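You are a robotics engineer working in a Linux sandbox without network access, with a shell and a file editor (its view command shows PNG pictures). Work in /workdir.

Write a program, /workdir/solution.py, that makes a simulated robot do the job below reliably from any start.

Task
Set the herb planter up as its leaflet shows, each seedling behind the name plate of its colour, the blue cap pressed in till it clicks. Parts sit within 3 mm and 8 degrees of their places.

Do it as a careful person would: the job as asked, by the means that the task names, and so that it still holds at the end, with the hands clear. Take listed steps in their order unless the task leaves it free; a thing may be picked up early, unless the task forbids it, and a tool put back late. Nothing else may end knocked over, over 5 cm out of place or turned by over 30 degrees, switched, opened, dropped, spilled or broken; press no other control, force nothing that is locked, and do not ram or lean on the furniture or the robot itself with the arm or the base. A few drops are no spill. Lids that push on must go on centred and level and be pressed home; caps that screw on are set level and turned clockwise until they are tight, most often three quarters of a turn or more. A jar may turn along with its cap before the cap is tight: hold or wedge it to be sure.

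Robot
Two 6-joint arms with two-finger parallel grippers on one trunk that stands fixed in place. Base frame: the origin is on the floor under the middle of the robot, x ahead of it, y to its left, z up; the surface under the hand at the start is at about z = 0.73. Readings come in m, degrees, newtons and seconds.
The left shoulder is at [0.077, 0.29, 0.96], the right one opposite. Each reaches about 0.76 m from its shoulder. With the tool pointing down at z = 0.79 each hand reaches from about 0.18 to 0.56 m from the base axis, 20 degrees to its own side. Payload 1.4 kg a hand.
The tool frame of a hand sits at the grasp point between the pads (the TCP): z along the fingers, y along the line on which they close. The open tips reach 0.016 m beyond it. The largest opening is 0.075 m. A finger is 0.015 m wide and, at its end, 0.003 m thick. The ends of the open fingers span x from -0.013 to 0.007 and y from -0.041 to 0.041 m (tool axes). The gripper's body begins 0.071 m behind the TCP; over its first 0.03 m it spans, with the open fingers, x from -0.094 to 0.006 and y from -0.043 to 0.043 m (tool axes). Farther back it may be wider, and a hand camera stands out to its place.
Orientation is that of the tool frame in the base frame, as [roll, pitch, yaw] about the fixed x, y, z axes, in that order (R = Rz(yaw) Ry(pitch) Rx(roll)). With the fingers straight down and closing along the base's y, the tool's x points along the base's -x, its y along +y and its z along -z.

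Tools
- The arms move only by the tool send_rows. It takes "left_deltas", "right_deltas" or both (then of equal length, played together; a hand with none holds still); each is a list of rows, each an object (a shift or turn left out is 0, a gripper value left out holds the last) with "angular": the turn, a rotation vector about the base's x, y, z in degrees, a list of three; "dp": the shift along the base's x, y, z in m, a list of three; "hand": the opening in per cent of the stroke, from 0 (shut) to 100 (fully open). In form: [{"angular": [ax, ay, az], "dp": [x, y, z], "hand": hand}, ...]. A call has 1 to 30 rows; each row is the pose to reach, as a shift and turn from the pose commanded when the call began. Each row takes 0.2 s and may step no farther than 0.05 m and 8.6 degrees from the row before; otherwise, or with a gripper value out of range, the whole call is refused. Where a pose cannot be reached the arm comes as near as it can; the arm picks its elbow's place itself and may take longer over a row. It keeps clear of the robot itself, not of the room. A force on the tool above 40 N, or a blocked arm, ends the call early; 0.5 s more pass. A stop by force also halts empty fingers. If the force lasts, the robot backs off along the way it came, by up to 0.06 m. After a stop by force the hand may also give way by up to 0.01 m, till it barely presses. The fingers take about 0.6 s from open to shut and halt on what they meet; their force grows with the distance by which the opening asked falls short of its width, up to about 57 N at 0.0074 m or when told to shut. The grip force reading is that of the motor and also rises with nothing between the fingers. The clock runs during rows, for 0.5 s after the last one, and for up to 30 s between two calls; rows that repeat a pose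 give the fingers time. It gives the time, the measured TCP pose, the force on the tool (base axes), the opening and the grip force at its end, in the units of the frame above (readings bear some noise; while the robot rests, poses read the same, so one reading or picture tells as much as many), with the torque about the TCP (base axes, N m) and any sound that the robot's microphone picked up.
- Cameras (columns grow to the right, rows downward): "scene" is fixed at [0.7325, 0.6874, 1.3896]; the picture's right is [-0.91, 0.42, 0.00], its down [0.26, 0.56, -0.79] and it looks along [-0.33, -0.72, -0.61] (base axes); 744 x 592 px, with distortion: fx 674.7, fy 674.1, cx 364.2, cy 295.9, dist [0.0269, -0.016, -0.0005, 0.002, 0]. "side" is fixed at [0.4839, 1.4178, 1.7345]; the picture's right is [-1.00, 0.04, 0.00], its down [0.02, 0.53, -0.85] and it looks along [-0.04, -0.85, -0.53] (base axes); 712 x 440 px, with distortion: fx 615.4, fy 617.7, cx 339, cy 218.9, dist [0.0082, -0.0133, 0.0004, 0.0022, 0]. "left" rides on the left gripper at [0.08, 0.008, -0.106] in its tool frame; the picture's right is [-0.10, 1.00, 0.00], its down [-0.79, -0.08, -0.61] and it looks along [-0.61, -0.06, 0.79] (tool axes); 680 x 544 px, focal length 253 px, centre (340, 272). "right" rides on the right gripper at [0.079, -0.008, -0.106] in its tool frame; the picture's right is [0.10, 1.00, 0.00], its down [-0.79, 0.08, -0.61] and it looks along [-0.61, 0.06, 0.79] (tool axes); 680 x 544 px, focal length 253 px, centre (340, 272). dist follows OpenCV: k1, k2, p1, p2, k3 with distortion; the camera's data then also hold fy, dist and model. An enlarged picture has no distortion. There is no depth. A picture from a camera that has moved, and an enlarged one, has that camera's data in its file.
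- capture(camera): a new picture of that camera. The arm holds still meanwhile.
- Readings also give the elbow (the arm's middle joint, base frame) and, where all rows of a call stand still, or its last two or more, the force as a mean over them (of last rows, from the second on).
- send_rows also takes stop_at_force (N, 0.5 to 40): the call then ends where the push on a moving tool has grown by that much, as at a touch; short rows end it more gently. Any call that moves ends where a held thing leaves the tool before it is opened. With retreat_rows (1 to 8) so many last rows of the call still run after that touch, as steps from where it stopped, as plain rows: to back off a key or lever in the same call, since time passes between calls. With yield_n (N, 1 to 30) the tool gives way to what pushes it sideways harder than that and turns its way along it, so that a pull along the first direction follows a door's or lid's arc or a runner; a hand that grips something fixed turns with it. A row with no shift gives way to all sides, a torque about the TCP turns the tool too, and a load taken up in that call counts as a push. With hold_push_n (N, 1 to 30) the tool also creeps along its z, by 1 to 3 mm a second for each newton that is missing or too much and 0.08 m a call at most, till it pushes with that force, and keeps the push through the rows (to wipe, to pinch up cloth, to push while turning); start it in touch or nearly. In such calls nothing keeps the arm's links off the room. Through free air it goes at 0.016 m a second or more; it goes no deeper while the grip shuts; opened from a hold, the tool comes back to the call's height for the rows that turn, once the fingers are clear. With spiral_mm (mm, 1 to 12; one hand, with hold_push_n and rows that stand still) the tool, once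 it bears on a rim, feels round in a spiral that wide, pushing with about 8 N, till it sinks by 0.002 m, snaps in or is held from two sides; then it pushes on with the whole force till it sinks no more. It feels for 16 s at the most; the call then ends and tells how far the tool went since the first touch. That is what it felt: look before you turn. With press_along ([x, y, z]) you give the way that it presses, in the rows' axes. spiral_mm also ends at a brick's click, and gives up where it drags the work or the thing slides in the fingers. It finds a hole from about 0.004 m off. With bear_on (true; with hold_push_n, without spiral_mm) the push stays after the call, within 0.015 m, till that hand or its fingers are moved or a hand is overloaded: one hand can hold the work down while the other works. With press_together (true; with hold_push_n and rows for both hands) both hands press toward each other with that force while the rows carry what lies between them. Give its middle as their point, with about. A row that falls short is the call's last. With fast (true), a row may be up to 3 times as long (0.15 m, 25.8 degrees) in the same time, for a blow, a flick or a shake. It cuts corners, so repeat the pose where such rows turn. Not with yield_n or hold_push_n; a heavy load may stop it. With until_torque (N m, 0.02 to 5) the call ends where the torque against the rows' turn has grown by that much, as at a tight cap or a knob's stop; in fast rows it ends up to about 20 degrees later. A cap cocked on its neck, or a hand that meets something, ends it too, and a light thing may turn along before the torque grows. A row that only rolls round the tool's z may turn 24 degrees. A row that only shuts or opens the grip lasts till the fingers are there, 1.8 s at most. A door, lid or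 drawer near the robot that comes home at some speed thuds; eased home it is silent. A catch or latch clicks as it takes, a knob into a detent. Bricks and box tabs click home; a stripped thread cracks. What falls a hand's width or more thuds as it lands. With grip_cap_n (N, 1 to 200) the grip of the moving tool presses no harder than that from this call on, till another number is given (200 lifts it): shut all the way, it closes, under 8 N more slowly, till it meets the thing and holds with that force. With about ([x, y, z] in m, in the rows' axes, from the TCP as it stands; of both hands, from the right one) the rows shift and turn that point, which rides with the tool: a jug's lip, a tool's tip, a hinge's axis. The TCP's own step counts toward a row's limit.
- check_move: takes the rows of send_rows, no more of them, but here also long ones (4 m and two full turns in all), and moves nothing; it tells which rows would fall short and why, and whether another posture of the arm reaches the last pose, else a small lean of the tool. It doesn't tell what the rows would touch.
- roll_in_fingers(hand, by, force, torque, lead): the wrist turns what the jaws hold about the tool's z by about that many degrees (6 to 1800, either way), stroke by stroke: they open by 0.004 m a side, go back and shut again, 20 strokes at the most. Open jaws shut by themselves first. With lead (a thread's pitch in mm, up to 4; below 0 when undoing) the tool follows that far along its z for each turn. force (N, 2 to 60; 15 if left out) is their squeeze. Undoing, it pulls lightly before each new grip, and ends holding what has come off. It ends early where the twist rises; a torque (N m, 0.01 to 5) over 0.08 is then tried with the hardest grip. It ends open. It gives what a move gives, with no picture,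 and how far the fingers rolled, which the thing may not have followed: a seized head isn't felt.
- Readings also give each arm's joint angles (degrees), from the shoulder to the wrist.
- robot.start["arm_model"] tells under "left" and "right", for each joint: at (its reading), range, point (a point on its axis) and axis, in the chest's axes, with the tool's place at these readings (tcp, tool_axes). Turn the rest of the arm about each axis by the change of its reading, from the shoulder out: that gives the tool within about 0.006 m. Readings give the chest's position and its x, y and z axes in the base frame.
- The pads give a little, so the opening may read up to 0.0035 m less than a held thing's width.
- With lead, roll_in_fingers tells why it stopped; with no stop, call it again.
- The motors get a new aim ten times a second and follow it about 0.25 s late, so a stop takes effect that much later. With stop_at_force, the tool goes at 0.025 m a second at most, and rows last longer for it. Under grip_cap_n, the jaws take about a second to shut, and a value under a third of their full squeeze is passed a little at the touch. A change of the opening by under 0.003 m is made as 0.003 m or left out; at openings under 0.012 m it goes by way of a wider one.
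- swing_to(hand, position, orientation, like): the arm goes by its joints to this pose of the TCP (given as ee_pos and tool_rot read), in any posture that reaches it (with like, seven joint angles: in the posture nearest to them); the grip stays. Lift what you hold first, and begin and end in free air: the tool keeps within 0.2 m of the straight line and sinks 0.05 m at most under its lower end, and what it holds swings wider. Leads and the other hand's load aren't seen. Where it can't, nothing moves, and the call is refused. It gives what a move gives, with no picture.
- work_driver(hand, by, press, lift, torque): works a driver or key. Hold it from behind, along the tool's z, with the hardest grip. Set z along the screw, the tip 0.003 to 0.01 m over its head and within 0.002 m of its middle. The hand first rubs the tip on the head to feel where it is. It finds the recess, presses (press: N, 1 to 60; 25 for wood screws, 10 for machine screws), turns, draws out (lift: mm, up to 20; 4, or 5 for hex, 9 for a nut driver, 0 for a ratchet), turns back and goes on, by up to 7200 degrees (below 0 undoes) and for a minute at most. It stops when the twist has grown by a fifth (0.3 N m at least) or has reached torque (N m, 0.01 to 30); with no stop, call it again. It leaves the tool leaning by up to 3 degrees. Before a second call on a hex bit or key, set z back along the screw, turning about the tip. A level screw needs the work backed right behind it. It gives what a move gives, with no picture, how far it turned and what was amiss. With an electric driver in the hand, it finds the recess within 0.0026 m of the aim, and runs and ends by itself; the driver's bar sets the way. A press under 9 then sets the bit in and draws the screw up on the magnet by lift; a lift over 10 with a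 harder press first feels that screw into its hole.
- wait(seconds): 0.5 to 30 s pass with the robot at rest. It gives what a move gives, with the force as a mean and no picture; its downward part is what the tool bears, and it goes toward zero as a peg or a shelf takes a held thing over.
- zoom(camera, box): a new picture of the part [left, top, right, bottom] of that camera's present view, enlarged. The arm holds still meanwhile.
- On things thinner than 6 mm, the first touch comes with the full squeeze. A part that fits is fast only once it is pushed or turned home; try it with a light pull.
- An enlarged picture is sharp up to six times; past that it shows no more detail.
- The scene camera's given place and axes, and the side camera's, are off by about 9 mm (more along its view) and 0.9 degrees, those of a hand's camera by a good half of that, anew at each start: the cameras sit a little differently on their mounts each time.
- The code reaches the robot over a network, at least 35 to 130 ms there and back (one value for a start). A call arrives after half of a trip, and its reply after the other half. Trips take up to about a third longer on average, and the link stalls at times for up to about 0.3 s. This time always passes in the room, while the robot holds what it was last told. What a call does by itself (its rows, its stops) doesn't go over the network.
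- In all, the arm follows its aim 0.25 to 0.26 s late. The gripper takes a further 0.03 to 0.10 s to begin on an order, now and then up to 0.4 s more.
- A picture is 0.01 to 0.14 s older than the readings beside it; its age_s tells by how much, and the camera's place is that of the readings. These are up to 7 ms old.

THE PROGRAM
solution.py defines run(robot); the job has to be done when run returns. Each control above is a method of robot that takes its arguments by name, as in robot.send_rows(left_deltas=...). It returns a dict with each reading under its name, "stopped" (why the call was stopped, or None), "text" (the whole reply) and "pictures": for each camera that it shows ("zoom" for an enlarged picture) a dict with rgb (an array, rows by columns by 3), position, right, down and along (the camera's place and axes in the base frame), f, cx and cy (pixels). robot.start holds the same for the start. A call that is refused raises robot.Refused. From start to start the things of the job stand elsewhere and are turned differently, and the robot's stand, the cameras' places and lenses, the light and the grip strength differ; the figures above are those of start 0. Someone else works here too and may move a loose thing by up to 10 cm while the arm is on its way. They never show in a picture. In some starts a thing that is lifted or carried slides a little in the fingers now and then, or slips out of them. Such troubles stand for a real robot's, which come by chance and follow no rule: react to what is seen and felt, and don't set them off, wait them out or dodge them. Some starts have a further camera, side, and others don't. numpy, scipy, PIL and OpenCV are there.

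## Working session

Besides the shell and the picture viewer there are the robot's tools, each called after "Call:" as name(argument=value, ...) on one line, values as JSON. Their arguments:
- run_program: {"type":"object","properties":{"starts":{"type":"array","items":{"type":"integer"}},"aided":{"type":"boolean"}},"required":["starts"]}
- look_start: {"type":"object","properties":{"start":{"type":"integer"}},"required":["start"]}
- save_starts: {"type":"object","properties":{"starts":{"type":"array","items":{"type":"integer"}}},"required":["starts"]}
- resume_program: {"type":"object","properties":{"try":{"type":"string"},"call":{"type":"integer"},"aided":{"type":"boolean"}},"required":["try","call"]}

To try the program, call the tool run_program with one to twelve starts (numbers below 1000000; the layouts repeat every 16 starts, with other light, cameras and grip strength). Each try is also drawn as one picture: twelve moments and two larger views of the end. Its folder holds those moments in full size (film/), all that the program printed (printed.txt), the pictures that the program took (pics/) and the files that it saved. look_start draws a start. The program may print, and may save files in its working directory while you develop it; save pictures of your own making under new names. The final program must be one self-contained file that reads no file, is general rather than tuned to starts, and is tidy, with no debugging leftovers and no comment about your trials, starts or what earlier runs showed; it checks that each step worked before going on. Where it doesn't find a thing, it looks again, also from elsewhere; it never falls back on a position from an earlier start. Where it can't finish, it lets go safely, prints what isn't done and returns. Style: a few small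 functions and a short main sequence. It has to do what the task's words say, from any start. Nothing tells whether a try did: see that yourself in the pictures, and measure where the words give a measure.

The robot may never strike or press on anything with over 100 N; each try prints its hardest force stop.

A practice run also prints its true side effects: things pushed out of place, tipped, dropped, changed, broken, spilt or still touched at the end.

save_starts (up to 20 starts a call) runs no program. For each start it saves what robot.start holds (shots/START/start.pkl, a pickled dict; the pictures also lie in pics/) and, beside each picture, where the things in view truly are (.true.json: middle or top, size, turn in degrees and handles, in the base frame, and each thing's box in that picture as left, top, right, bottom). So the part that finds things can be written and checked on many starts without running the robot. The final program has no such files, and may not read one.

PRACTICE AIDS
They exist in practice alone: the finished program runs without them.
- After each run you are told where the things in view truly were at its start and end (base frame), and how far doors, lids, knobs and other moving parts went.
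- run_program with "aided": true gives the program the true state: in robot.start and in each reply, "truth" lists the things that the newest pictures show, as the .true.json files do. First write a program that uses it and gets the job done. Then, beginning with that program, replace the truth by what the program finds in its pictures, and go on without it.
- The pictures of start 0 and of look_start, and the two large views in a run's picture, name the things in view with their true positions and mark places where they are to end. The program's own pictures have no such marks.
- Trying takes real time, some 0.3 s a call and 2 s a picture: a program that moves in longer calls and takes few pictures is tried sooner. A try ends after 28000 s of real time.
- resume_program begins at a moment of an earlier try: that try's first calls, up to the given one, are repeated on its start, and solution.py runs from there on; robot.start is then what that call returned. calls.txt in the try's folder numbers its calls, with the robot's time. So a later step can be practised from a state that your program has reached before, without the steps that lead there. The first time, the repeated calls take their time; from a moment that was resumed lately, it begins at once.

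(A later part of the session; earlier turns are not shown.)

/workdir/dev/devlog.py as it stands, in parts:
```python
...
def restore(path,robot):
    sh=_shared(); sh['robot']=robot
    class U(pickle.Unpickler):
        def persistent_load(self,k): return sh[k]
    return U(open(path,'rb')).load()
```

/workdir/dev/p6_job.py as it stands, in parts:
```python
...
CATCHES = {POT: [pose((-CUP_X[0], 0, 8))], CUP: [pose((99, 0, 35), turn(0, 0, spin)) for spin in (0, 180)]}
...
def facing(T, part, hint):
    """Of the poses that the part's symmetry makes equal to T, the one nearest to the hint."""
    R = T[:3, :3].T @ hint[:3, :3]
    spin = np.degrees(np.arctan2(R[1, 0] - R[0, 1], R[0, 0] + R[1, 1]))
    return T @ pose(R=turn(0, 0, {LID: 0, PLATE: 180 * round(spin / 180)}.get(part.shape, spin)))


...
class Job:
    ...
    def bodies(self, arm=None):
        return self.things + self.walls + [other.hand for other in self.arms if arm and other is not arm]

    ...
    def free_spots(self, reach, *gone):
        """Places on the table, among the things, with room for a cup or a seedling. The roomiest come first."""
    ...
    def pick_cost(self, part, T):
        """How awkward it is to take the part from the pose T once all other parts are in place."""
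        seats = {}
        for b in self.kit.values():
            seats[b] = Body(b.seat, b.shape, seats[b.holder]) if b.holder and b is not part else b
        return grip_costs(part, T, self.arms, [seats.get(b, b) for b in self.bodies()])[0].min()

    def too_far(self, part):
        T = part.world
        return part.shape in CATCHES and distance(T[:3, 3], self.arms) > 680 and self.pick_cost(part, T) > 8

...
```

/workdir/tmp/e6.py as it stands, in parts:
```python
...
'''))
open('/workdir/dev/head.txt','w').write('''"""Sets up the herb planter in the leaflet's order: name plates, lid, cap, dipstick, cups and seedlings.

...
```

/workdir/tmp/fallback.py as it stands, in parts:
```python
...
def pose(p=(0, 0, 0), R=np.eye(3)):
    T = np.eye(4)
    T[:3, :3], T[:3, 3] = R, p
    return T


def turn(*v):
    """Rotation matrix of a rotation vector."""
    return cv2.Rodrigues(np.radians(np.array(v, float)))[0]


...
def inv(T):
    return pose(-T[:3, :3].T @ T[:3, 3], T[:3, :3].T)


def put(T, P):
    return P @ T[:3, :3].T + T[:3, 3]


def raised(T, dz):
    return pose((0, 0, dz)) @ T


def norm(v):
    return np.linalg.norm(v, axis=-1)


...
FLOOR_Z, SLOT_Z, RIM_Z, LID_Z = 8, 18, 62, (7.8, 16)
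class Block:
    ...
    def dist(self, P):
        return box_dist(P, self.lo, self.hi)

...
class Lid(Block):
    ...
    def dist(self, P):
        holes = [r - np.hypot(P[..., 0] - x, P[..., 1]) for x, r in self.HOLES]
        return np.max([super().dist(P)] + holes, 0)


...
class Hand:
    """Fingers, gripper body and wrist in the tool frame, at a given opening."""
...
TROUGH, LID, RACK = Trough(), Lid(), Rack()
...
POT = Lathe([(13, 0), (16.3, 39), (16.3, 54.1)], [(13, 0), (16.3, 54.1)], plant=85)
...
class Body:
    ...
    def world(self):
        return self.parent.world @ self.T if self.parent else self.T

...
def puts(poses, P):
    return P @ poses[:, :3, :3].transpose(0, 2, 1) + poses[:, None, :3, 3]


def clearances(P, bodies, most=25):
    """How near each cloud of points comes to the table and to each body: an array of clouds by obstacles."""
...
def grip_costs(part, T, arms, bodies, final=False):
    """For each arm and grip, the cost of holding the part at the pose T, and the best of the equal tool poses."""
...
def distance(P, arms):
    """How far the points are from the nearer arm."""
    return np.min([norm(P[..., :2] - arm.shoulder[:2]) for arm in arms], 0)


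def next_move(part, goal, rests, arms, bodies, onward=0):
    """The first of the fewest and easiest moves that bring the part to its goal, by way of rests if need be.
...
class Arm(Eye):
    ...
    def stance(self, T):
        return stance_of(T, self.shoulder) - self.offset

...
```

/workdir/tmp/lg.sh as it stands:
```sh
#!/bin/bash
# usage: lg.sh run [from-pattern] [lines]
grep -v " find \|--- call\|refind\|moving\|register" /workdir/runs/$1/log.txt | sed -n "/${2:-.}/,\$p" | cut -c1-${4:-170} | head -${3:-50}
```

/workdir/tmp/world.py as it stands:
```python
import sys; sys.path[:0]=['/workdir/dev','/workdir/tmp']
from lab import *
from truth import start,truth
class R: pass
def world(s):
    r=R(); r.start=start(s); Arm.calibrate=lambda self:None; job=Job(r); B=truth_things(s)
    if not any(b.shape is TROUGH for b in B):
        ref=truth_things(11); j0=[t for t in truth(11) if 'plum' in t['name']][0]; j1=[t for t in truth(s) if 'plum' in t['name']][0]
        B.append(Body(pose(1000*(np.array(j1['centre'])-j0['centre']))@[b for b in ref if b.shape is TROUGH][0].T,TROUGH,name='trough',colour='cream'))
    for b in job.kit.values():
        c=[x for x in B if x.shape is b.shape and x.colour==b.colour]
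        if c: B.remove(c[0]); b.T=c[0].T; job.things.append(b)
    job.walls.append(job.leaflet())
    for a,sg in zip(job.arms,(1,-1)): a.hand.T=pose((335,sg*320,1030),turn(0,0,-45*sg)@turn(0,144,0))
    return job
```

```bash
cd /workdir/tmp; cat > t_271.py <<'E'
import sys; sys.path.insert(0,'/workdir/dev')
from p6_job import *
import devlog
job=devlog.restore(sys.argv[1],None)
print([ (a.name,a.lack,np.median(a.radial_offsets) if a.radial_offsets else None, a.offset) for a in job.arms])
for b in job.things: print(b.name,b.world[:3,3],distance(b.world[:3,3],job.arms), job.too_far(b) , job.pick_cost(b,b.world) if b.shape in CATCHES else '')
self=job
for far in filter(job.too_far,job.things):
    lid, here = self.kit["lid"], far.world[:3, 3]
    def costs_at(poses):
        return np.array([grip_costs(lid, T, self.arms, self.bodies())[0] for T in poses])
    poses = np.array([pose(here, turn(0, 0, spin)) @ T for spin in range(0, 360, 12) for T in CATCHES[far.shape]])
    pulls = [(self.pick_cost(far, pose(spot)) + norm(spot - here) / 50, spot - here)
                 for spot in self.free_spots(710, far, lid) if 30 < norm(spot - here) < 200]
    print(far.name,len(pulls),sorted([(round(c,1),tuple(p.round())) for c,p in pulls])[:25])
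    rests = [(T, costs_at([T])[0]) for T, _ in self.rests(lid)]
    print('rests',[(c.min()) for T,c in rests])
    for _, pull in sorted([entry for entry in pulls if entry[0] < 11], key=lambda entry: entry[0])[:20]:
            way = np.array([pose(share * pull) for share in np.linspace(0, 1, 9)])
            swept = np.hstack([puts(shift @ poses, LID.skin) for shift in way])
            fine = clearances(swept, [b for b in self.bodies() if b not in (lid, far)])[:, 1:].min(1) > 12
            n1=fine.sum()
            fine &= (far.shape is POT) | ((poses[:, :2, 3] - here[:2]) @ pull[:2] > 92 * norm(pull))
            top = here + pull + (0, 0, RIM_Z)
            resting = np.min([costs + 1000 * (LID.dist(put(inv(T), top)) < 35) for T, costs in rests], 0)
            options = [(T, pull, resting + costs_at(way[::4] @ T).sum(0)) for T in poses[fine]]
            print(pull,n1,fine.sum(),resting.min(),[round(o[2].min(),1) for o in options])
E
python3 t_271.py ../runs/058_start271/cp190.pkl
```

```text
[('left', np.float64(6.905448479483596), np.float64(-3.452724239741798), array([ 0.1, -2.8, -3.9, -0.4, -0.7,  0.5])), ('right', np.float64(1.8517559017306553), np.float64(-0.9258779508653276), array([ 0.7, -0.9,  0.2,  0.6,  0.9,  0.7]))]
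lid [591.9 -84.1 730. ] 574.0083774415565 False 
rack [398.2  77.1 730. ] 405.0672193034753 False 
cap [ 222.4 -113.4  730. ] 247.31665830299664 False 
dipstick [286.  -29.8 736. ] 352.2678237057807 False 
dipstick block [286.1 -29.7 730. ] 352.39094567934706 False 
cup 1 [605.8 216.  730. ] 552.2679713593784 False 0.2718782546167262
trough [472.1 -33.4 730. ] 490.7953232596773 False 
cup 2 [539.9 182.9 730. ] 493.98763843827305 False 0.13244368065851497
cup 3 [773.1  80.7 730. ] 746.1094986041886 True 31.617175868874348
basil seedling [ 317.8 -203.7  730. ] 275.2053288094245 False 0.0003679553756283052
chives seedling [ 385.5 -217.9  730. ] 335.73250237961247 False 0.00014628195415339402
thyme seedling [ 298.5 -117.6  730. ] 300.2426113807142 False 5.971710454926108e-05
basil plate [499.5  70.1 737.8] 495.9922994318852 False 
chives plate [454.2  24.3 737.5] 481.08322725625527 False 
thyme plate [409.2 -21.  737.7] 446.9498999405655 False 
cup 3 46 [(np.float64(2.7), (np.float64(-63.0), np.float64(9.0), np.float64(-0.0))), (np.float64(2.7), (np.float64(-63.0), np.float64(29.0), np.float64(-0.0))), (np.float64(2.8), (np.float64(-83.0), np.float64(9.0), np.float64(-0.0))), (np.float64(2.8), (np.float64(-83.0), np.float64(29.0), np.float64(-0.0))), (np.float64(2.8), (np.float64(-63.0), np.float64(49.0), np.float64(-0.0))), (np.float64(2.9), (np.float64(-83.0), np.float64(-11.0), np.float64(-0.0))), (np.float64(2.9), (np.float64(-63.0), np.float64(-11.0), np.float64(-0.0))), (np.float64(3.0), (np.float64(-103.0), np.float64(9.0), np.float64(-0.0))), (np.float64(3.0), (np.float64(-103.0), np.float64(29.0), np.float64(-0.0))), (np.float64(3.0), (np.float64(-83.0), np.float64(49.0), np.float64(-0.0))), (np.float64(3.0), (np.float64(-43.0), np.float64(29.0), np.float64(-0.0))),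 (np.float64(3.1), (np.float64(-103.0), np.float64(-11.0), np.float64(-0.0))), (np.float64(3.1), (np.float64(-43.0), np.float64(9.0), np.float64(-0.0))), (np.float64(3.2), (np.float64(-123.0), np.float64(29.0), np.float64(-0.0))), (np.float64(3.2), (np.float64(-103.0), np.float64(49.0), np.float64(-0.0))), (np.float64(3.2), (np.float64(-83.0), np.float64(-31.0), np.float64(-0.0))), (np.float64(3.2), (np.float64(-83.0), np.float64(69.0), np.float64(-0.0))), (np.float64(3.3), (np.float64(-123.0), np.float64(9.0), np.float64(-0.0))), (np.float64(3.3), (np.float64(-123.0), np.float64(49.0), np.float64(-0.0))), (np.float64(3.3), (np.float64(-103.0), np.float64(69.0), np.float64(-0.0))), (np.float64(3.4), (np.float64(-103.0), np.float64(-31.0), np.float64(-0.0))), (np.float64(3.5), (np.float64(-143.0), np.float64(29.0), np.float64(-0.0))), (np.float64(3.5), (np.float64(-123.0), np.float64(-11.0), np.float64(-0.0))), (np.float64(3.5), (np.float64(-123.0), np.float64(69.0), np.float64(-0.0))), (np.float64(3.5), (np.float64(-103.0), np.float64(89.0), np.float64(-0.0)))]
rests [np.float64(0.2881046235389497), np.float64(0.3680887076814504), np.float64(0.2589101739377118), np.float64(0.28954867501001597), np.float64(0.21314112953215625), np.float64(0.19374299362328107), np.float64(0.42924509431986113), np.float64(0.2465311996415278), np.float64(0.5021694671373863), np.float64(0.303031038047734)]
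[-63.1   9.3  -0. ] 22 0 0.19374299362328107 []
[-63.1  29.3  -0. ] 22 0 0.19374299362328107 []
[-63.1  49.3  -0. ] 22 0 0.19374299362328107 []
[-83.1   9.3  -0. ] 22 0 0.19374299362328107 []
[-83.1  29.3  -0. ] 20 0 0.19374299362328107 []
[-83.1 -10.7  -0. ] 20 0 0.19374299362328107 []
[-63.1 -10.7  -0. ] 20 0 0.19374299362328107 []
[-43.1  29.3  -0. ] 24 0 0.19374299362328107 []
[-83.1  49.3  -0. ] 20 0 0.19374299362328107 []
[-103.1   29.3   -0. ] 18 0 0.19374299362328107 []
[-103.1    9.3   -0. ] 16 0 0.19374299362328107 []
[-43.1   9.3  -0. ] 24 0 0.19374299362328107 []
[-103.1  -10.7   -0. ] 18 0 0.19374299362328107 []
[-103.1   49.3   -0. ] 18 0 0.19374299362328107 []
[-83.1  69.3  -0. ] 20 0 0.19374299362328107 []
[-83.1 -30.7  -0. ] 18 0 0.19374299362328107 []
[-123.1   29.3   -0. ] 16 0 0.19374299362328107 []
[-123.1    9.3   -0. ] 14 0 0.19374299362328107 []
[-103.1   69.3   -0. ] 18 0 0.19374299362328107 []
[-123.1   49.3   -0. ] 16 0 0.19374299362328107 []
```

```bash
cd /workdir; ls runs/058_start271 | head -20; ls runs/058_start271/film; ls -d runs/*start15 runs/*start31 runs/*start47 runs/*start111 runs/*start143 runs/*start207 runs/*start223 runs/*start191 2>/dev/null
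```

```text
calls.txt
cp138.pkl
cp18.pkl
cp190.pkl
cp249.pkl
cp300.pkl
cp347.pkl
cp398.pkl
cp451.pkl
cp485.pkl
cp493.pkl
cp501.pkl
cp509.pkl
cp515.pkl
cp521.pkl
cp525.pkl
cp529.pkl
cp533.pkl
cp537.pkl
cp541.pkl
00_0s.png
01_55s.png
02_78s.png
03_97s.png
04_126s.png
05_160s.png
06_200s.png
07_259s.png
08_325s.png
09_385s.png
10_478s.png
11_574s.png
runs/004_start15
runs/005_start15
runs/006_start15
runs/007_start15
runs/014_start47
runs/024_start111
runs/028_start143
runs/029_start143
runs/030_start143
runs/031_start143
runs/032_start143
runs/033_start143
runs/039_start143
runs/040_start143
runs/041_start143
runs/044_start191
runs/045_start207
runs/049_start207
runs/050_start207
runs/051_start207
runs/052_start223
```

View /workdir/runs/058_start271/o001.jpg

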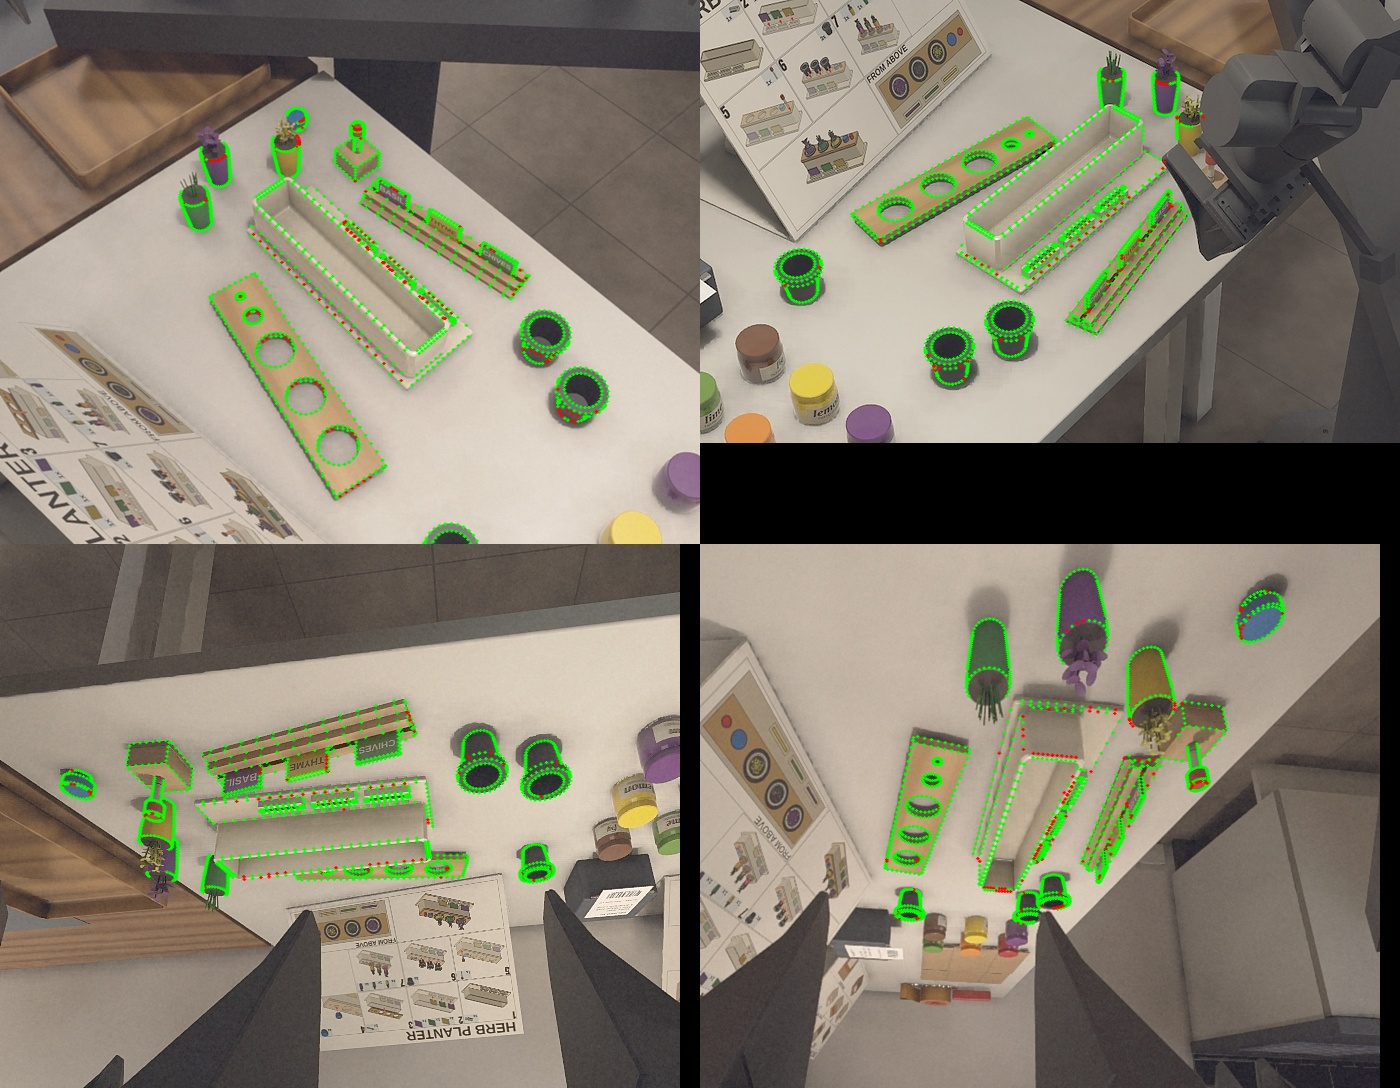

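```bash
cd /workdir; grep -H "noose for" runs/*/log.txt | cut -c1-200 | tail -20; cd tmp; for r in 051_start207 052_start223 041_start143; do f=$(grep -h "call .* lid" ../runs/$r/log.txt | head -1 | sed 's/.*call \([0-9]*\).*/\1/'); echo $r $f; python3 t_271.py ../runs/$r/cp$f.pkl 2>&1 | cut -c1-200 | grep -v seedling; done
```

```text
runs/045_start197/log.txt:[31 446s] noose for chives seedling [-99.9  93.5  -0. ] 21.64 [0, np.float64(21.083291082852156)]
runs/045_start197/log.txt:[33 509s] noose for chives seedling [-96.2  92.3  -0. ] 29.09 [0, np.float64(21.083291082852156)]
runs/045_start197/log.txt:[39 596s] noose for chives seedling [-96.4 112.7  -0. ] 14.46 [0, np.float64(20.974384831997327)]
runs/051_start207/log.txt:[0 15s] noose for cup 3 [-46.9 -12.   -0. ] 6.24 [np.float64(0.7826327244687832), 0]
runs/052_start213/log.txt:[24 531s] noose for chives seedling [-118.3   89.6   -0. ] 13.32 [0, np.float64(18.423794463200863)]
runs/052_start213/log.txt:[30 635s] noose for chives seedling [-117.1   89.9   -0. ] 13.36 [0, np.float64(17.486578724378376)]
runs/052_start221/log.txt:[22 480s] noose for cup 1 [-58.7 -28.3  -0. ] 3.51 [0, np.float64(0.5937909007879512)]
runs/052_start221/log.txt:[27 591s] noose for cup 1 [-57.6 -28.7   0. ] 3.50 [0, np.float64(0.50804762848108)]
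runs/052_start223/log.txt:[22 463s] noose for cup 1 [-64.8 -29.4  -0. ] 6.10 [np.float64(1.9164331141275852), 0]
runs/053_start213/log.txt:[26 298s] noose for chives seedling [-117.6   89.7   -0. ] 13.70 [0, np.float64(19.777954084505268)]
runs/053_start213/log.txt:[31 356s] noose for chives seedling [-116.6   89.5   -0. ] 14.07 [0, np.float64(17.383755109349863)]
runs/053_start229/log.txt:[27 312s] noose for chives seedling [-120.7   94.    -0. ] 13.81 [0, np.float64(20.636645359275235)]
runs/053_start229/log.txt:[33 377s] noose for chives seedling [-117.3   93.    -0. ] 14.61 [0, np.float64(19.26550575488818)]
runs/054_start243/log.txt:[24 324s] noose for chives seedling [-65.2 101.2  -0. ] 8.84 [np.float64(5.686532247576224), np.float64(9.45860291659642)]
runs/054_start243/log.txt:[29 396s] noose for chives seedling [-63.   99.1  -0. ] 8.49 [np.float64(5.766277892256767), np.float64(9.48720832252161)]
runs/054_start253/log.txt:[22 277s] noose for cup 1 [-78.4 -43.2   0. ] 3.75 [0, np.float64(11.486228380405493)]
runs/054_start253/log.txt:[28 366s] noose for cup 1 [-77.6 -45.    0. ] 3.70 [0, np.float64(10.359422120693097)]
runs/058_start261/log.txt:[22 281s] noose for chives seedling [-120.6   90.8    0. ] 13.50 [0, np.float64(18.811174190566703)]
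runs/058_start261/log.txt:[28 345s] noose for chives seedling [-116.3   90.3    0. ] 14.12 [0, np.float64(17.366712926572404)]
051_start207 199
[('left', np.float64(0.7826327244687832), np.float64(-0.3913163622343916), array([ 0.1,  0.5, -3.1, -0.6, -1. , -0.1])), ('right', 0, np.float64(4.409846782831238), array([0.8, 3.5, 0.1, 0.4, 0.8, 0.4
lid [595.9 -84.7 730. ] 577.5203927116049 False 
rack [401.2  75.5 730. ] 408.45712525249724 False 
cap [ 226.7 -115.1  730. ] 248.92759929859525 False 
dipstick [290.  -31.5 736. ] 353.6011114787534 False 
dipstick block [289.9 -32.1 730. ] 352.98920242610666 False 
cup 1 [608.6 215.5 730. ] 555.1178081778985 False 0.2561331036235798
trough [476.2 -34.7 730. ] 493.56762336647233 False 
cup 2 [542.6 181.9 730. ] 496.88491824249775 False 0.13245400202217125
cup 3 [776.9  82.  730. ] 749.333500149452 True 30.0993278049513
basil plate [503.1  68.6 737.9] 499.8815558959154 False 
chives plate [457.2  22.3 738.4] 484.67029334704534 False 
thyme plate [412.7 -22.9 738.5] 448.5553282310721 False 
cup 3 48 [(np.float64(2.7), (np.float64(-67.0), np.float64(8.0), np.float64(-0.0))), (np.float64(2.7), (np.float64(-67.0), np.float64(28.0), np.float64(-0.0))), (np.float64(2.7), (np.float64(-47.0), n
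rests [np.float64(0.2919382416966877), np.float64(0.339956357773258), np.float64(0.25864558256969195), np.float64(0.29012407806065826), np.float64(0.21101470272631262), np.float64(0.19147925651704906)
[-66.9  28.   -0. ] 22 0 0.19147925651704906 []
[-66.9   8.   -0. ] 22 0 0.19147925651704906 []
[-46.9  28.   -0. ] 24 0 0.19147925651704906 []
[-66.9 -12.   -0. ] 20 0 0.19147925651704906 []
[-46.9  48.   -0. ] 24 0 0.19147925651704906 []
[-86.9   8.   -0. ] 20 0 0.19147925651704906 []
[-66.9  48.   -0. ] 22 0 0.19147925651704906 []
[-46.9   8.   -0. ] 24 0 0.19147925651704906 []
[-86.9  28.   -0. ] 20 0 0.19147925651704906 []
[-86.9 -12.   -0. ] 18 0 0.19147925651704906 []
[-86.9  48.   -0. ] 20 0 0.19147925651704906 []
[-106.9    8.    -0. ] 16 0 0.19147925651704906 []
[-106.9   28.    -0. ] 18 0 0.19147925651704906 []
[-86.9  68.   -0. ] 20 0 0.19147925651704906 []
[-106.9  -12.    -0. ] 16 0 0.19147925651704906 []
[-106.9   48.    -0. ] 18 0 0.19147925651704906 []
[-46.9 -12.   -0. ] 24 2 0.19147925651704906 [np.float64(6.2), np.float64(7.5)]
[-86.9 -32.   -0. ] 16 0 0.19147925651704906 []
[-126.9    8.    -0. ] 14 0 0.19147925651704906 []
[-106.9   68.    -0. ] 18 0 0.19147925651704906 []
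052_start223 186
[('left', np.float64(1.9164331141275852), np.float64(-0.9582165570637926), array([-0.1,  0.2, -3.9, -0.5, -0.7,  0. ])), ('right', 0, np.float64(3.005737209261355), array([0.6, 2. , 0. , 0.5, 0.9, 0.3
lid [594.5 -86.2 730. ] 575.6957145799244 False 
rack [400.8  73.5 730. ] 409.2103511699995 False 
cap [ 225.7 -115.3  730. ] 248.10280982557802 False 
dipstick [289. -33. 736.] 351.78542754520277 False 
dipstick block [288.7 -33.6 730. ] 351.0933414086202 False 
cup 1 [774.8  79.4 730. ] 748.0496868388957 True 29.953543696046992
trough [474.8 -36.2 730. ] 491.63825212873166 False 
cup 2 [607.6 213.8 730. ] 554.3192495624845 False 0.25601544854847635
cup 3 [541.7 181.4 730. ] 496.11072129612285 False 0.13247253273143764
basil plate [501.8  67.1 737.9] 499.3867693009765 False 
chives plate [456.   21.3 737.8] 484.2104458180532 False 
thyme plate [411.2 -22.8 738. ] 447.41539970490106 False 
cup 1 48 [(np.float64(2.7), (np.float64(-65.0), np.float64(-9.0), np.float64(-0.0))), (np.float64(2.7), (np.float64(-65.0), np.float64(11.0), np.float64(-0.0))), (np.float64(2.7), (np.float64(-65.0), 
rests [np.float64(0.29173341975774714), np.float64(0.3475116479671047), np.float64(0.2585241687041692), np.float64(0.290415458072731), np.float64(0.2111574970662366), np.float64(0.19163995004234086), 
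[-64.8  10.6  -0. ] 22 0 0.19163995004234086 []
[-64.8  30.6  -0. ] 22 0 0.19163995004234086 []
[-64.8  -9.4  -0. ] 20 0 0.19163995004234086 []
[-44.8  30.6  -0. ] 24 0 0.19163995004234086 []
[-84.8  10.6  -0. ] 20 0 0.19163995004234086 []
[-64.8  50.6  -0. ] 22 0 0.19163995004234086 []
[-84.8  30.6  -0. ] 20 0 0.19163995004234086 []
[-84.8  -9.4  -0. ] 20 0 0.19163995004234086 []
[-44.8  10.6  -0. ] 24 0 0.19163995004234086 []
[-84.8  50.6  -0. ] 20 0 0.19163995004234086 []
[-104.8   10.6   -0. ] 16 0 0.19163995004234086 []
[-104.8   30.6   -0. ] 18 0 0.19163995004234086 []
[-104.8   -9.4   -0. ] 16 0 0.19163995004234086 []
[-84.8  70.6  -0. ] 20 0 0.19163995004234086 []
[-64.8 -29.4  -0. ] 20 2 0.19163995004234086 [np.float64(6.1), np.float64(7.0)]
[-104.8   50.6   -0. ] 18 0 0.19163995004234086 []
[-84.8 -29.4  -0. ] 16 0 0.19163995004234086 []
[-124.8   10.6   -0. ] 14 0 0.19163995004234086 []
[-44.8  -9.4  -0. ] 24 0 0.19163995004234086 []
[-104.8   70.6   -0. ] 18 0 0.19163995004234086 []
041_start143
Traceback (most recent call last):
  File "/workdir/tmp/t_271.py", line 4, in <module>
    job=devlog.restore(sys.argv[1],None)
  File "/workdir/dev/devlog.py", line 59, in restore
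    return U(open(path,'rb')).load()
             ~~~~^^^^^^^^^^^
FileNotFoundError: [Errno 2] No such file or directory: '../runs/041_start143/cp.pkl'
```

```bash
cd /workdir; tmp/lg.sh 058_start263 "\] lid " 50 220
```

```text
[23 271s] lid right rest width 22 depth 7 [ 17.9 575.8 -44.9 154.4   8.8  16.7] [ 28.1 507.2   9.9 158.  -18.7 -32. ]
[23 279s] help True
[24 284s] pick 5 1.04 [-16.3  -2.7  46.3  -1.4   0.3  -0.4] [ 1.2 -8.7  1.5 -2.8  2.   0.4]
[25 288s] pick 2 1.02 [-7.3 -4.1 -0.7 -0.1  0.1  0.4] [ 1.1 -9.2  1.2 -2.8  1.8  0.2]
[26 291s] pick 2 1.03 [-7.5 -1.8 -0.1  0.1 -0.1  0.2] [ 1.1 -9.   1.3 -2.9  1.7  0.3]
[27 294s] pick 2 0.98 [-8.4 -2.6 -1.2 -0.2  0.2 -0.1] [ 1.1 -9.1  1.3 -2.7  1.9  0.2]
[27 294s] TROUBLE the fingers missed the lid
[28 309s] lid right rest width 22 depth 7 [ 26.3 549.9 -73.  136.7  20.7  18.7] [ 36.9 413.6 -18.2 132.9  -3.   -1.8]
[29 316s] pick 2 1.07 [ 3.3  3.9 46.8 -1.2  0.4  0.2] [ 1.4 -2.7  3.3 -2.4  2.5  0.3]
[29 318s]   ! stopped in row 9 (right hand): the force on the tool passed its limit at 43 N (the readings are from after the stop); the commanded pose is now the measured one stopped in row 9 (right hand): the force on t
[30 321s] pick 2 1.06 [ 2.8  8.1 42.4  0.5  0.1  1.9] [ 1.3 -3.   3.6 -2.5  2.5  0.3]
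[30 321s] TROUBLE the fingers missed the lid
[31 339s] lid right rest width 22 depth 7 [ 11.6 554.7 -45.2 153.7   5.8  11.8] [ 40.8 391.1   9.6 179.1  29.1  80.1]
[32 348s] pick 2 1.05 [-0.4  4.2 44.8 -0.6  0.8  0.3] [ 1.1 -6.8  2.1 -2.8  1.8  0.3]
[33 352s] pick 2 0.95 [ 0.6 -1.7 -0.8 -0.2 -0.1 -0.1] [ 1.1 -6.5  2.  -2.8  1.8  0.4]
[33 356s] held 20.40 0.78 [ 0.  -0.7  0.   1.1  0.1 -0.2]
[34 369s] hover [ 4.7  7.4 19.2 -0.1  0.   0.9] 1.12 [108. 103.  97.  95. 109.] [ 0.1 -0.6  0.4 -0.  -0.3 -0.1]
[35 377s] hover [-1.3 -2.9 -0.1 -0.4 -0.1 -0.3] 1.15 [105. 107.  94.  96. 108.] [ 0.1 -0.5  0.4 -0.  -0.3 -0.1]
[35 379s] lowering [-0.   0.5  0.6  0.2 -0.2  0.1]
[35 379s] lower 0.00 [-0.   0.5  0.6  0.2 -0.2  0.1]
[36 386s] placed [107. 108.  94. 105. 108.] [ 0.7 -0.9 -0.  -0.   0.   0. ]
[36 387s] lid left final width 58 depth 7 [-37.5 488.4  19.7 178.3 -10.6 -86.7] [-35.1 481.5  19.7 173.3   7.6  55.3]
[37 395s] pick 2 1.07 [-3.5  5.  43.9 -0.5 -0.3 -0.3] [ 1.1 -0.3 -3.5  0.4  0.6  0.5]
[38 400s] pick 2 1.07 [ 0.6 -0.2  1.3  0.   0.1  0.1] [ 1.2  0.2 -3.3  0.5  0.6  0.4]
[38 406s] held 57.10 1.07 [-0.  -0.  -0.1 -0.2 -0.1 -0.1]
[39 425s] hover [-1.6 -3.1 13.7 -1.2  0.8  0.6] 1.07 [105. 104.  97. 101. 104.] [-0.1  0.1 -0.1  0.   0.  -0.1]
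[40 435s] hover [-0.3  1.   2.3  0.5 -0.1 -1. ] 1.08 [104. 103. 100.  98. 102.] [-0.1  0.  -0.1 -0.1  0.  -0.1]
[41 449s] hover [ 0.4  1.2  3.5  0.4 -0.3  0.3] 1.02 [102. 102.  97.  95. 104.] [-0.1  0.  -0.1 -0.2  0.  -0.1]
[42 460s] hover [-0.3 -0.  -0.2  0.2  0.1 -0.1] 1.06 [103. 105. 100.  99. 103.] [-0.1 -0.  -0.1 -0.3  0.  -0. ]
[42 463s] press 4 {} [-0.1 -0.5 -0.3  0.1  0.1 -0.1] [0.1, 0.6, 1.4] 
[42 463s] lower 0.00 [-0.5  0.  -0.2  0.1 -0.1 -0.1]
[43 472s] placed [102. 103. 102.  98. 104.] [ 0.6 -0.5  0.1 -0.1  0.1 -0.1]
[43 472s] cap right final width 27 depth 6 [  9.1 350.9 -34.7 174.2   2.5  21.2] [ 28.7 484.8  29.4 173.6  -1.4  -0.8]
[44 482s] pick 2 0.91 [ 1.8  3.6 46.8 -0.1  0.1  0.6] [ 1.4 -6.2  2.3 -2.9  1.4  0.8]
[45 486s] pick 2 0.91 [ 0.  -0.1 -0.3 -0.5 -0.1 -0.9] [ 1.4 -6.3  2.  -3.   1.5  0.8]
[45 489s] held 25.30 0.98 [0.1 0.6 0.1 0.  0.1 0.1]
[46 507s] hover [ 2.7 -0.2 17.9 -0.4  0.6  0.3] 1.00 [ 88.  94.  90.  25. 103.] [ 0.4  0.6 -0.5  0.1  0.3  0.1]
[47 518s] hover [-1.3 -0.4 -1.7  0.1  0.9 -0.1] 1.02 [ 95.  96.  90.   0. 102.] [ 0.5  0.6 -0.5  0.1  0.8  0. ]
[48 527s] hover [-0.6  0.6 -2.4 -0.2 -0.2  0.1] 1.03 [ 93.  98.  91.  nan 100.] [ 0.5  0.6 -0.5  0.3  0.4  0. ]
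[48 531s] press 4 {} [-0.   0.7  0.3 -0.3 -0.6  0. ] [-2.9, -0.7, 4.4] 
[48 535s] press 14 {} [-0.5  0.5 -2.2 -0.3 -0.5 -0. ] [2.8, 1.3, 16.1] heard: snap
[48 535s] lower 0.00 [-0.9 -0.  -2.2  0.2 -0.5  0.2]
[49 545s] placed [100.  97. 104.  11. 101.] [ 0.   0.   0.1 -0.  -0.1 -0. ]
[49 545s] dipstick right final width 16 depth 7 [ 38.7 364.2  15.4 182.8  -2.    3.2] [ 29.7 467.2  28.1 183.   -2.2 -65.7]
[50 551s] pick 2 0.90 [-1.8  3.5 48.6  0.  -0.2 -0.4] [ 2.4 -0.7  0.  -3.   2.   2. ]
[51 559s] pick 2 0.95 [ 0.5 -0.   1.5  0.2 -0.2  0.1] [ 2.4 -1.4  0.7 -3.1  1.9  1.9]
[51 564s] held 14.60 0.92 [ 0.1  0.3  0.  -0.2  0.1  0.1]
[52 578s] hover [-7.6 -2.1 17.3  0.   1.1 -0.3] 0.97 [101. 102. 105.  50.  78.] [ 0.2  0.3 -0.3 -0.2  0.7  0.1]
[53 588s] hover [ 0.2 -0.5  1.5  0.   0.1 -0.2] 0.98 [100. 101. 103.  32.  99.] [ 0.7  0.3 -1.  -0.2  0.6  0.1]
[53 591s] press 4 {} [-0.  -0.3 45.3  0.2  0.2 -0. ] [-0.6, -0.3, 1.6] 
```

View /workdir/runs/058_start263/o029.jpg

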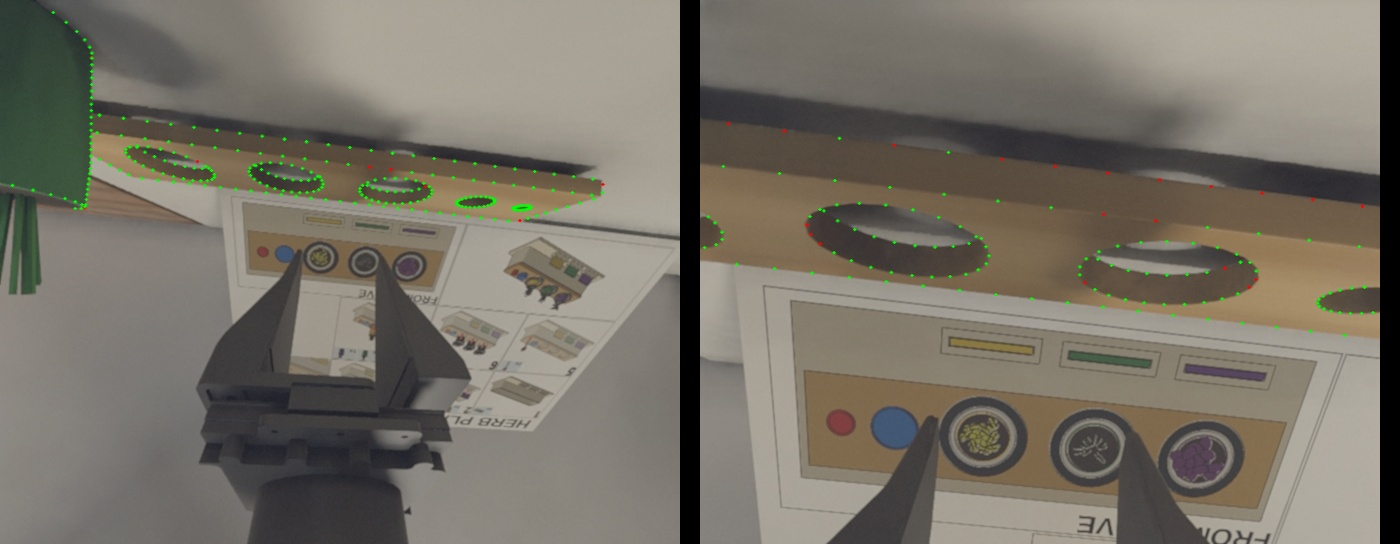

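```bash
cd /workdir; grep "call .* lid" runs/058_start263/log.txt; grep "call .* cup" runs/058_start261/log.txt; grep -n "stopped in\|TROUBLE" runs/058_start261/log.txt | cut -c1-200; cd tmp; cat > t_hit.py <<'E'
import sys; sys.path.insert(0,'/workdir/dev')
from p6_job import *
import devlog
job=devlog.restore(sys.argv[1],None)
part=job.kit[sys.argv[2]]
print([ (a.name,a.lack,np.median(a.radial_offsets) if a.radial_offsets else None, a.offset) for a in job.arms])
goal=facing(part.home, part, part.world)
rests=job.rests(part)
arm,grip,G,stop,G_end=next_move(part,goal,[T for T,_ in rests],job.arms,job.bodies(),0)
print(arm.name,grip.width,arm.stance(part.world@G),(part.world@G)[:3,3])
hand=Hand(grip.opening)
for dz in (0,18,30,40,45):
    T=raised(part.world@G,dz)
    bodies=job.bodies()
    c=clearances(puts(T[None],hand.bulk),bodies)[0]
    f=clearances(puts(T[None],hand.fingers),bodies)[0]
    names=['table']+[b.name or 'wall' for b in bodies]
    print(dz,{n:round(float(v),1) for n,v in zip(names,c) if v<24},{n:round(float(v),1) for n,v in zip(names,f) if v<24})
for b in job.things: print(b.name,b.world[:3,3])
E
python3 t_hit.py ../runs/058_start263/cp$(grep "call .* lid" ../runs/058_start263/log.txt | sed -n 2p | sed 's/.*call \([0-9]*\).*/\1/').pkl lid
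```

```text
[23 265s] --- call 200 lid
[28 304s] --- call 237 lid
[31 334s] --- call 257 lid
[36 386s] --- call 296 lid
[65 829s] --- call 540 cup 1
[71 911s] --- call 590 cup 3
[78 1006s] --- call 650 cup 2
[('left', 0, np.float64(0.49457288630748053), array([ 0.9,  4.3, -1. ,  0.8,  0.6,  0.2])), ('right', np.float64(20.940785622210967), np.float64(-10.470392811105484), array([  1.1, -11.8,   3.3,  -3.9,   1.6,   0.6]))]
right 22 [ 26.3 549.9 -73.  136.7  20.7  18.7] [639.6 -55.6 751.2]
0 {'table': 14.3, 'trough': 3.6} {'table': 6.0, 'lid': 6.0}
18 {'trough': 3.6} {'table': 24.0, 'lid': 11.9}
30 {'trough': 3.6} {'lid': 20.0}
40 {'trough': 3.6} {}
45 {'trough': 3.6} {}
lid [645.9 -59.8 730. ]
rack [327.4  72.9 730. ]
cap [ 383.1 -238.1  730. ]
dipstick [300.5 -91.8 736. ]
dipstick block [300.5 -92.1 730. ]
cup 1 [497.7 306.2 730. ]
trough [462.7  13.2 730. ]
cup 2 [573.  178.4 730. ]
cup 3 [478.  213.8 730. ]
basil seedling [ 493.9 -216.4  730. ]
chives seedling [ 579.2 -157.7  730. ]
thyme seedling [ 403.2 -166.4  730. ]
basil plate [409.2 106.  737.1]
chives plate [408.8  41.6 737.3]
thyme plate [408.6 -22.  737.8]
```

```bash
cd /workdir/tmp; cat t_plan6.py; cat sub.py; nproc; grep -n "" ../runs/058_start261/printed.txt | head; ls ../runs/057_start261 ../runs/056_start261 2>/dev/null | head -20
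```

```text
from world import *
os.chdir('/workdir/tmp/'+sys.argv.pop(1))
src=open('/workdir/tmp/t_plan5.py').read(); exec(src[src.index('W=[world'):src.index('for s in map')])
LACK={1:(0,9),3:(5,5),4:(0,3),5:(0,17),7:(0,8),8:(17,12),9:(8,15),10:(5,3),12:(0,15),14:(5,0),15:(4,0)}
for s in map(int,sys.argv[1:]):
    job=world(s) if s<16 else random_world(s); out=[]; t0=time.time()
    for a,l in zip(job.arms,LACK.get(s%16,(0,0))): a.lack=l
    for step in job.steps:
        todo=[p for p in step if p in job.things]
        while todo:
            part=min(todo,key=job.turn_of); txt=''; todo.remove(part); d=distance(part.world[:3,3],job.arms)
            for _ in range(10):
                goal=facing(part.home,part,part.world); onward=0; on=None
                for pot in filter(job.too_far,job.things if part.shape is LID else ()):
                    f=job.plan_drag(pot)
                    if f: on,(goal,pull,onward)=pot,f; break
                    else: txt+=f'NONOOSE({distance(pot.world[:3,3],job.arms):.0f})'
                rests=job.rests(part); m=next_move(part,goal,[T for T,_ in rests],job.arms,job.bodies(),onward)
                if not m: txt+=f'NONE({part.name} {part.world[:2,3].round()})'; part.T=facing(part.home,part,part.world); break
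                a,g,G,stop,Ge=m; st=stance_of(np.array([part.world@G,stop@Ge]),a.shoulder)
                c=[pose_costs((T@X)[None],a,o,[b for b in job.bodies() if b is not part])[0] for T,X,o in ((part.world,G,g.opening),(raised(stop,7*(part.shape in DROP)),Ge,g.width+12))]
                txt+=a.name[0]+(f'[c{c[0]:.0f},{c[1]:.0f}]' if max(c)>7 else '')+(f'({d:.0f} d{g.depth} p{st[0,3]:.0f} s{leeway(st)[0][0]:.0f})' if d>700 and part.shape is not LID else ''); part.T=stop@Ge@inv(G)
                if stop is goal and on:
                    txt+=f'NOOSE({distance(on.world[:3,3],job.arms):.0f} pull{pull[:2].round()} x{G[0,3]:.0f} c{onward.min():.0f})'; on.T=pose(pull)@on.T
                    a.hand.T=part.world@G; a.held=part; a.meant=part.world; a.gap=g.width; T=job.lid_rest(a); a.held=None; part.T=job.kit['trough'].world@T; a.hand.T=pose((300,300*np.sign(a.shoulder[1]),1100))
                    txt+=f'rest{pose_costs((part.T@G)[None],a,70,[b for b in job.bodies() if b is not part])[0]:.0f}/{len(job.rests(part))}'
                elif stop is goal: break
            out.append(txt)
        out.append('|')
    print(s,' '.join(out),f'{time.time()-t0:.0f}s',flush=True)
def sub(f,*pairs):
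    f='/workdir/dev/'+f; s=open(f).read()
    for a,b in pairs:
        assert a in s,(f,a)
        s=s.replace(a,b)
    open(f,'w').write(s)
def cut(f,a,b,new):
    f='/workdir/dev/'+f; s=open(f).read(); i=s.index(a); j=s.index(b,i+1) if b else len(s)
    open(f,'w').write(s[:i]+new+s[j:])
2
1:The planter is set up.
../runs/057_start261:
calls.txt
film
film.png
pics
printed.txt
solution.py
```

```bash
cd /workdir/tmp; (python3 t_plan6.py a 0 1 2 3 4 5 6 7 > pa0.txt 2>&1 &  python3 t_plan6.py b 8 9 10 11 12 13 14 15 > pb0.txt 2>&1; wait); cat pa0.txt pb0.txt; sed -n 1,40p t_plan5.py | head -30
```

```text
0 l r l | r | r | r | l l l(708 d9 p122 s11) | r l r | 5s
1 l l l | ll | r | l | l l l | r r r | 10s
2 l r l | r | r | r | l l l(714 d9 p120 s13) | r r l | 5s
3 l l l | l | r | l | l l l | r r r(731 d6 p116 s9) | 4s
4 r r r | l | r | r | l l l | r r r | 4s
5 l r r | rlNOOSE(753 pull[-116.   92.] x111 c14)rest0/8rl | r | r | l l l | r r l | 35s
6 l r l | r | r | r | r l l(730 d6 p116 s9) | r l r | 5s
7 l r l | rl | r | r | l l l | r r r | 10s
8 r l r | l | r | r | l l r | r r r | 5s
9 l l l | l | r | l | l l l | r l r | 5s
10 l l l | ll | r | l | l l l | r r r(712 d9 p120 s15) | 9s
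11 l l l | l | r | l | l l l | r r r(709 d9 p120 s19) | 4s
12 l l l | l | r | l | l l l | r r l | 5s
13 l r l | rrNOOSE(742 pull[-57. -29.] x45 c3)rest0/10r | r | r | l l r | l r r | 42s
14 l l l | ll | r | l | l l l | r r r(717 d6 p121 s10) | 8s
15 r l l | rNOOSE(746 pull[-63. -29.] x46 c6)rest1/10r | r | r | l l l | l r r | 28s
from world import *
import p3_reach
os.chdir('/workdir/tmp/'+sys.argv.pop(1))
W=[world(s) for s in range(16)]
rel=[{n:inv(j.kit['trough'].world)@b.world for n,b in j.kit.items() if b in j.things} for j in W]
def random_world(seed):
    rng=np.random.default_rng(seed); job=world(0)
    while True:
        T=pose((*rng.normal(0,12,2),0))@W[rng.integers(16)].kit['trough'].world
        for names in (['trough'],['lid'],['cup 1'],['cup 2'],['cup 3'],['cap'],['dipstick','dipstick block'],['rack','basil plate','chives plate','thyme plate'],['basil seedling'],['chives seedling'],['thyme seedling']):
            while True:
                r=rel[rng.integers(16)]
                if all(n in r for n in names): break
            J=pose((*rng.normal(0,8*(names[0]!='trough'),2),0))
            for n in names: job.kit[n].T=T@J@r[n]
        B=list(job.kit.values()); job.things[:]=B
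        ok=all(min(norm(b.world[:3,3]+(0,0,b.shape.hi[2]/2)-(77,y,960)) for y in (-290,290))<760 and b.world[0,3]>205 for b in B)
        loose=[b for b in B if b.shape not in (PLATE,STICK)]
        ok=ok and all(clearances(put(b.world,b.shape.skin)[None],[c for c in loose if c is not b],40)[0,1:].min()>22 for b in loose if b.shape is not TROUGH)
        if ok: break
    job.walls[2:]=[job.leaflet()]
    return job
for s in map(int,sys.argv[1:]):
    job=world(s) if s<16 else random_world(s); out=[]; t0=time.time()
    for step in job.steps:
        todo=[p for p in step if p in job.things]
        while todo:
            part=min(todo,key=job.turn_of); txt=''; todo.remove(part); d=distance(part.world[:3,3],job.arms)
            for _ in range(4):
                goal=facing(part.home,part,part.world); rests=job.rests(part); m=next_move(part,goal,[T for T,_ in rests],job.arms,job.bodies())
```

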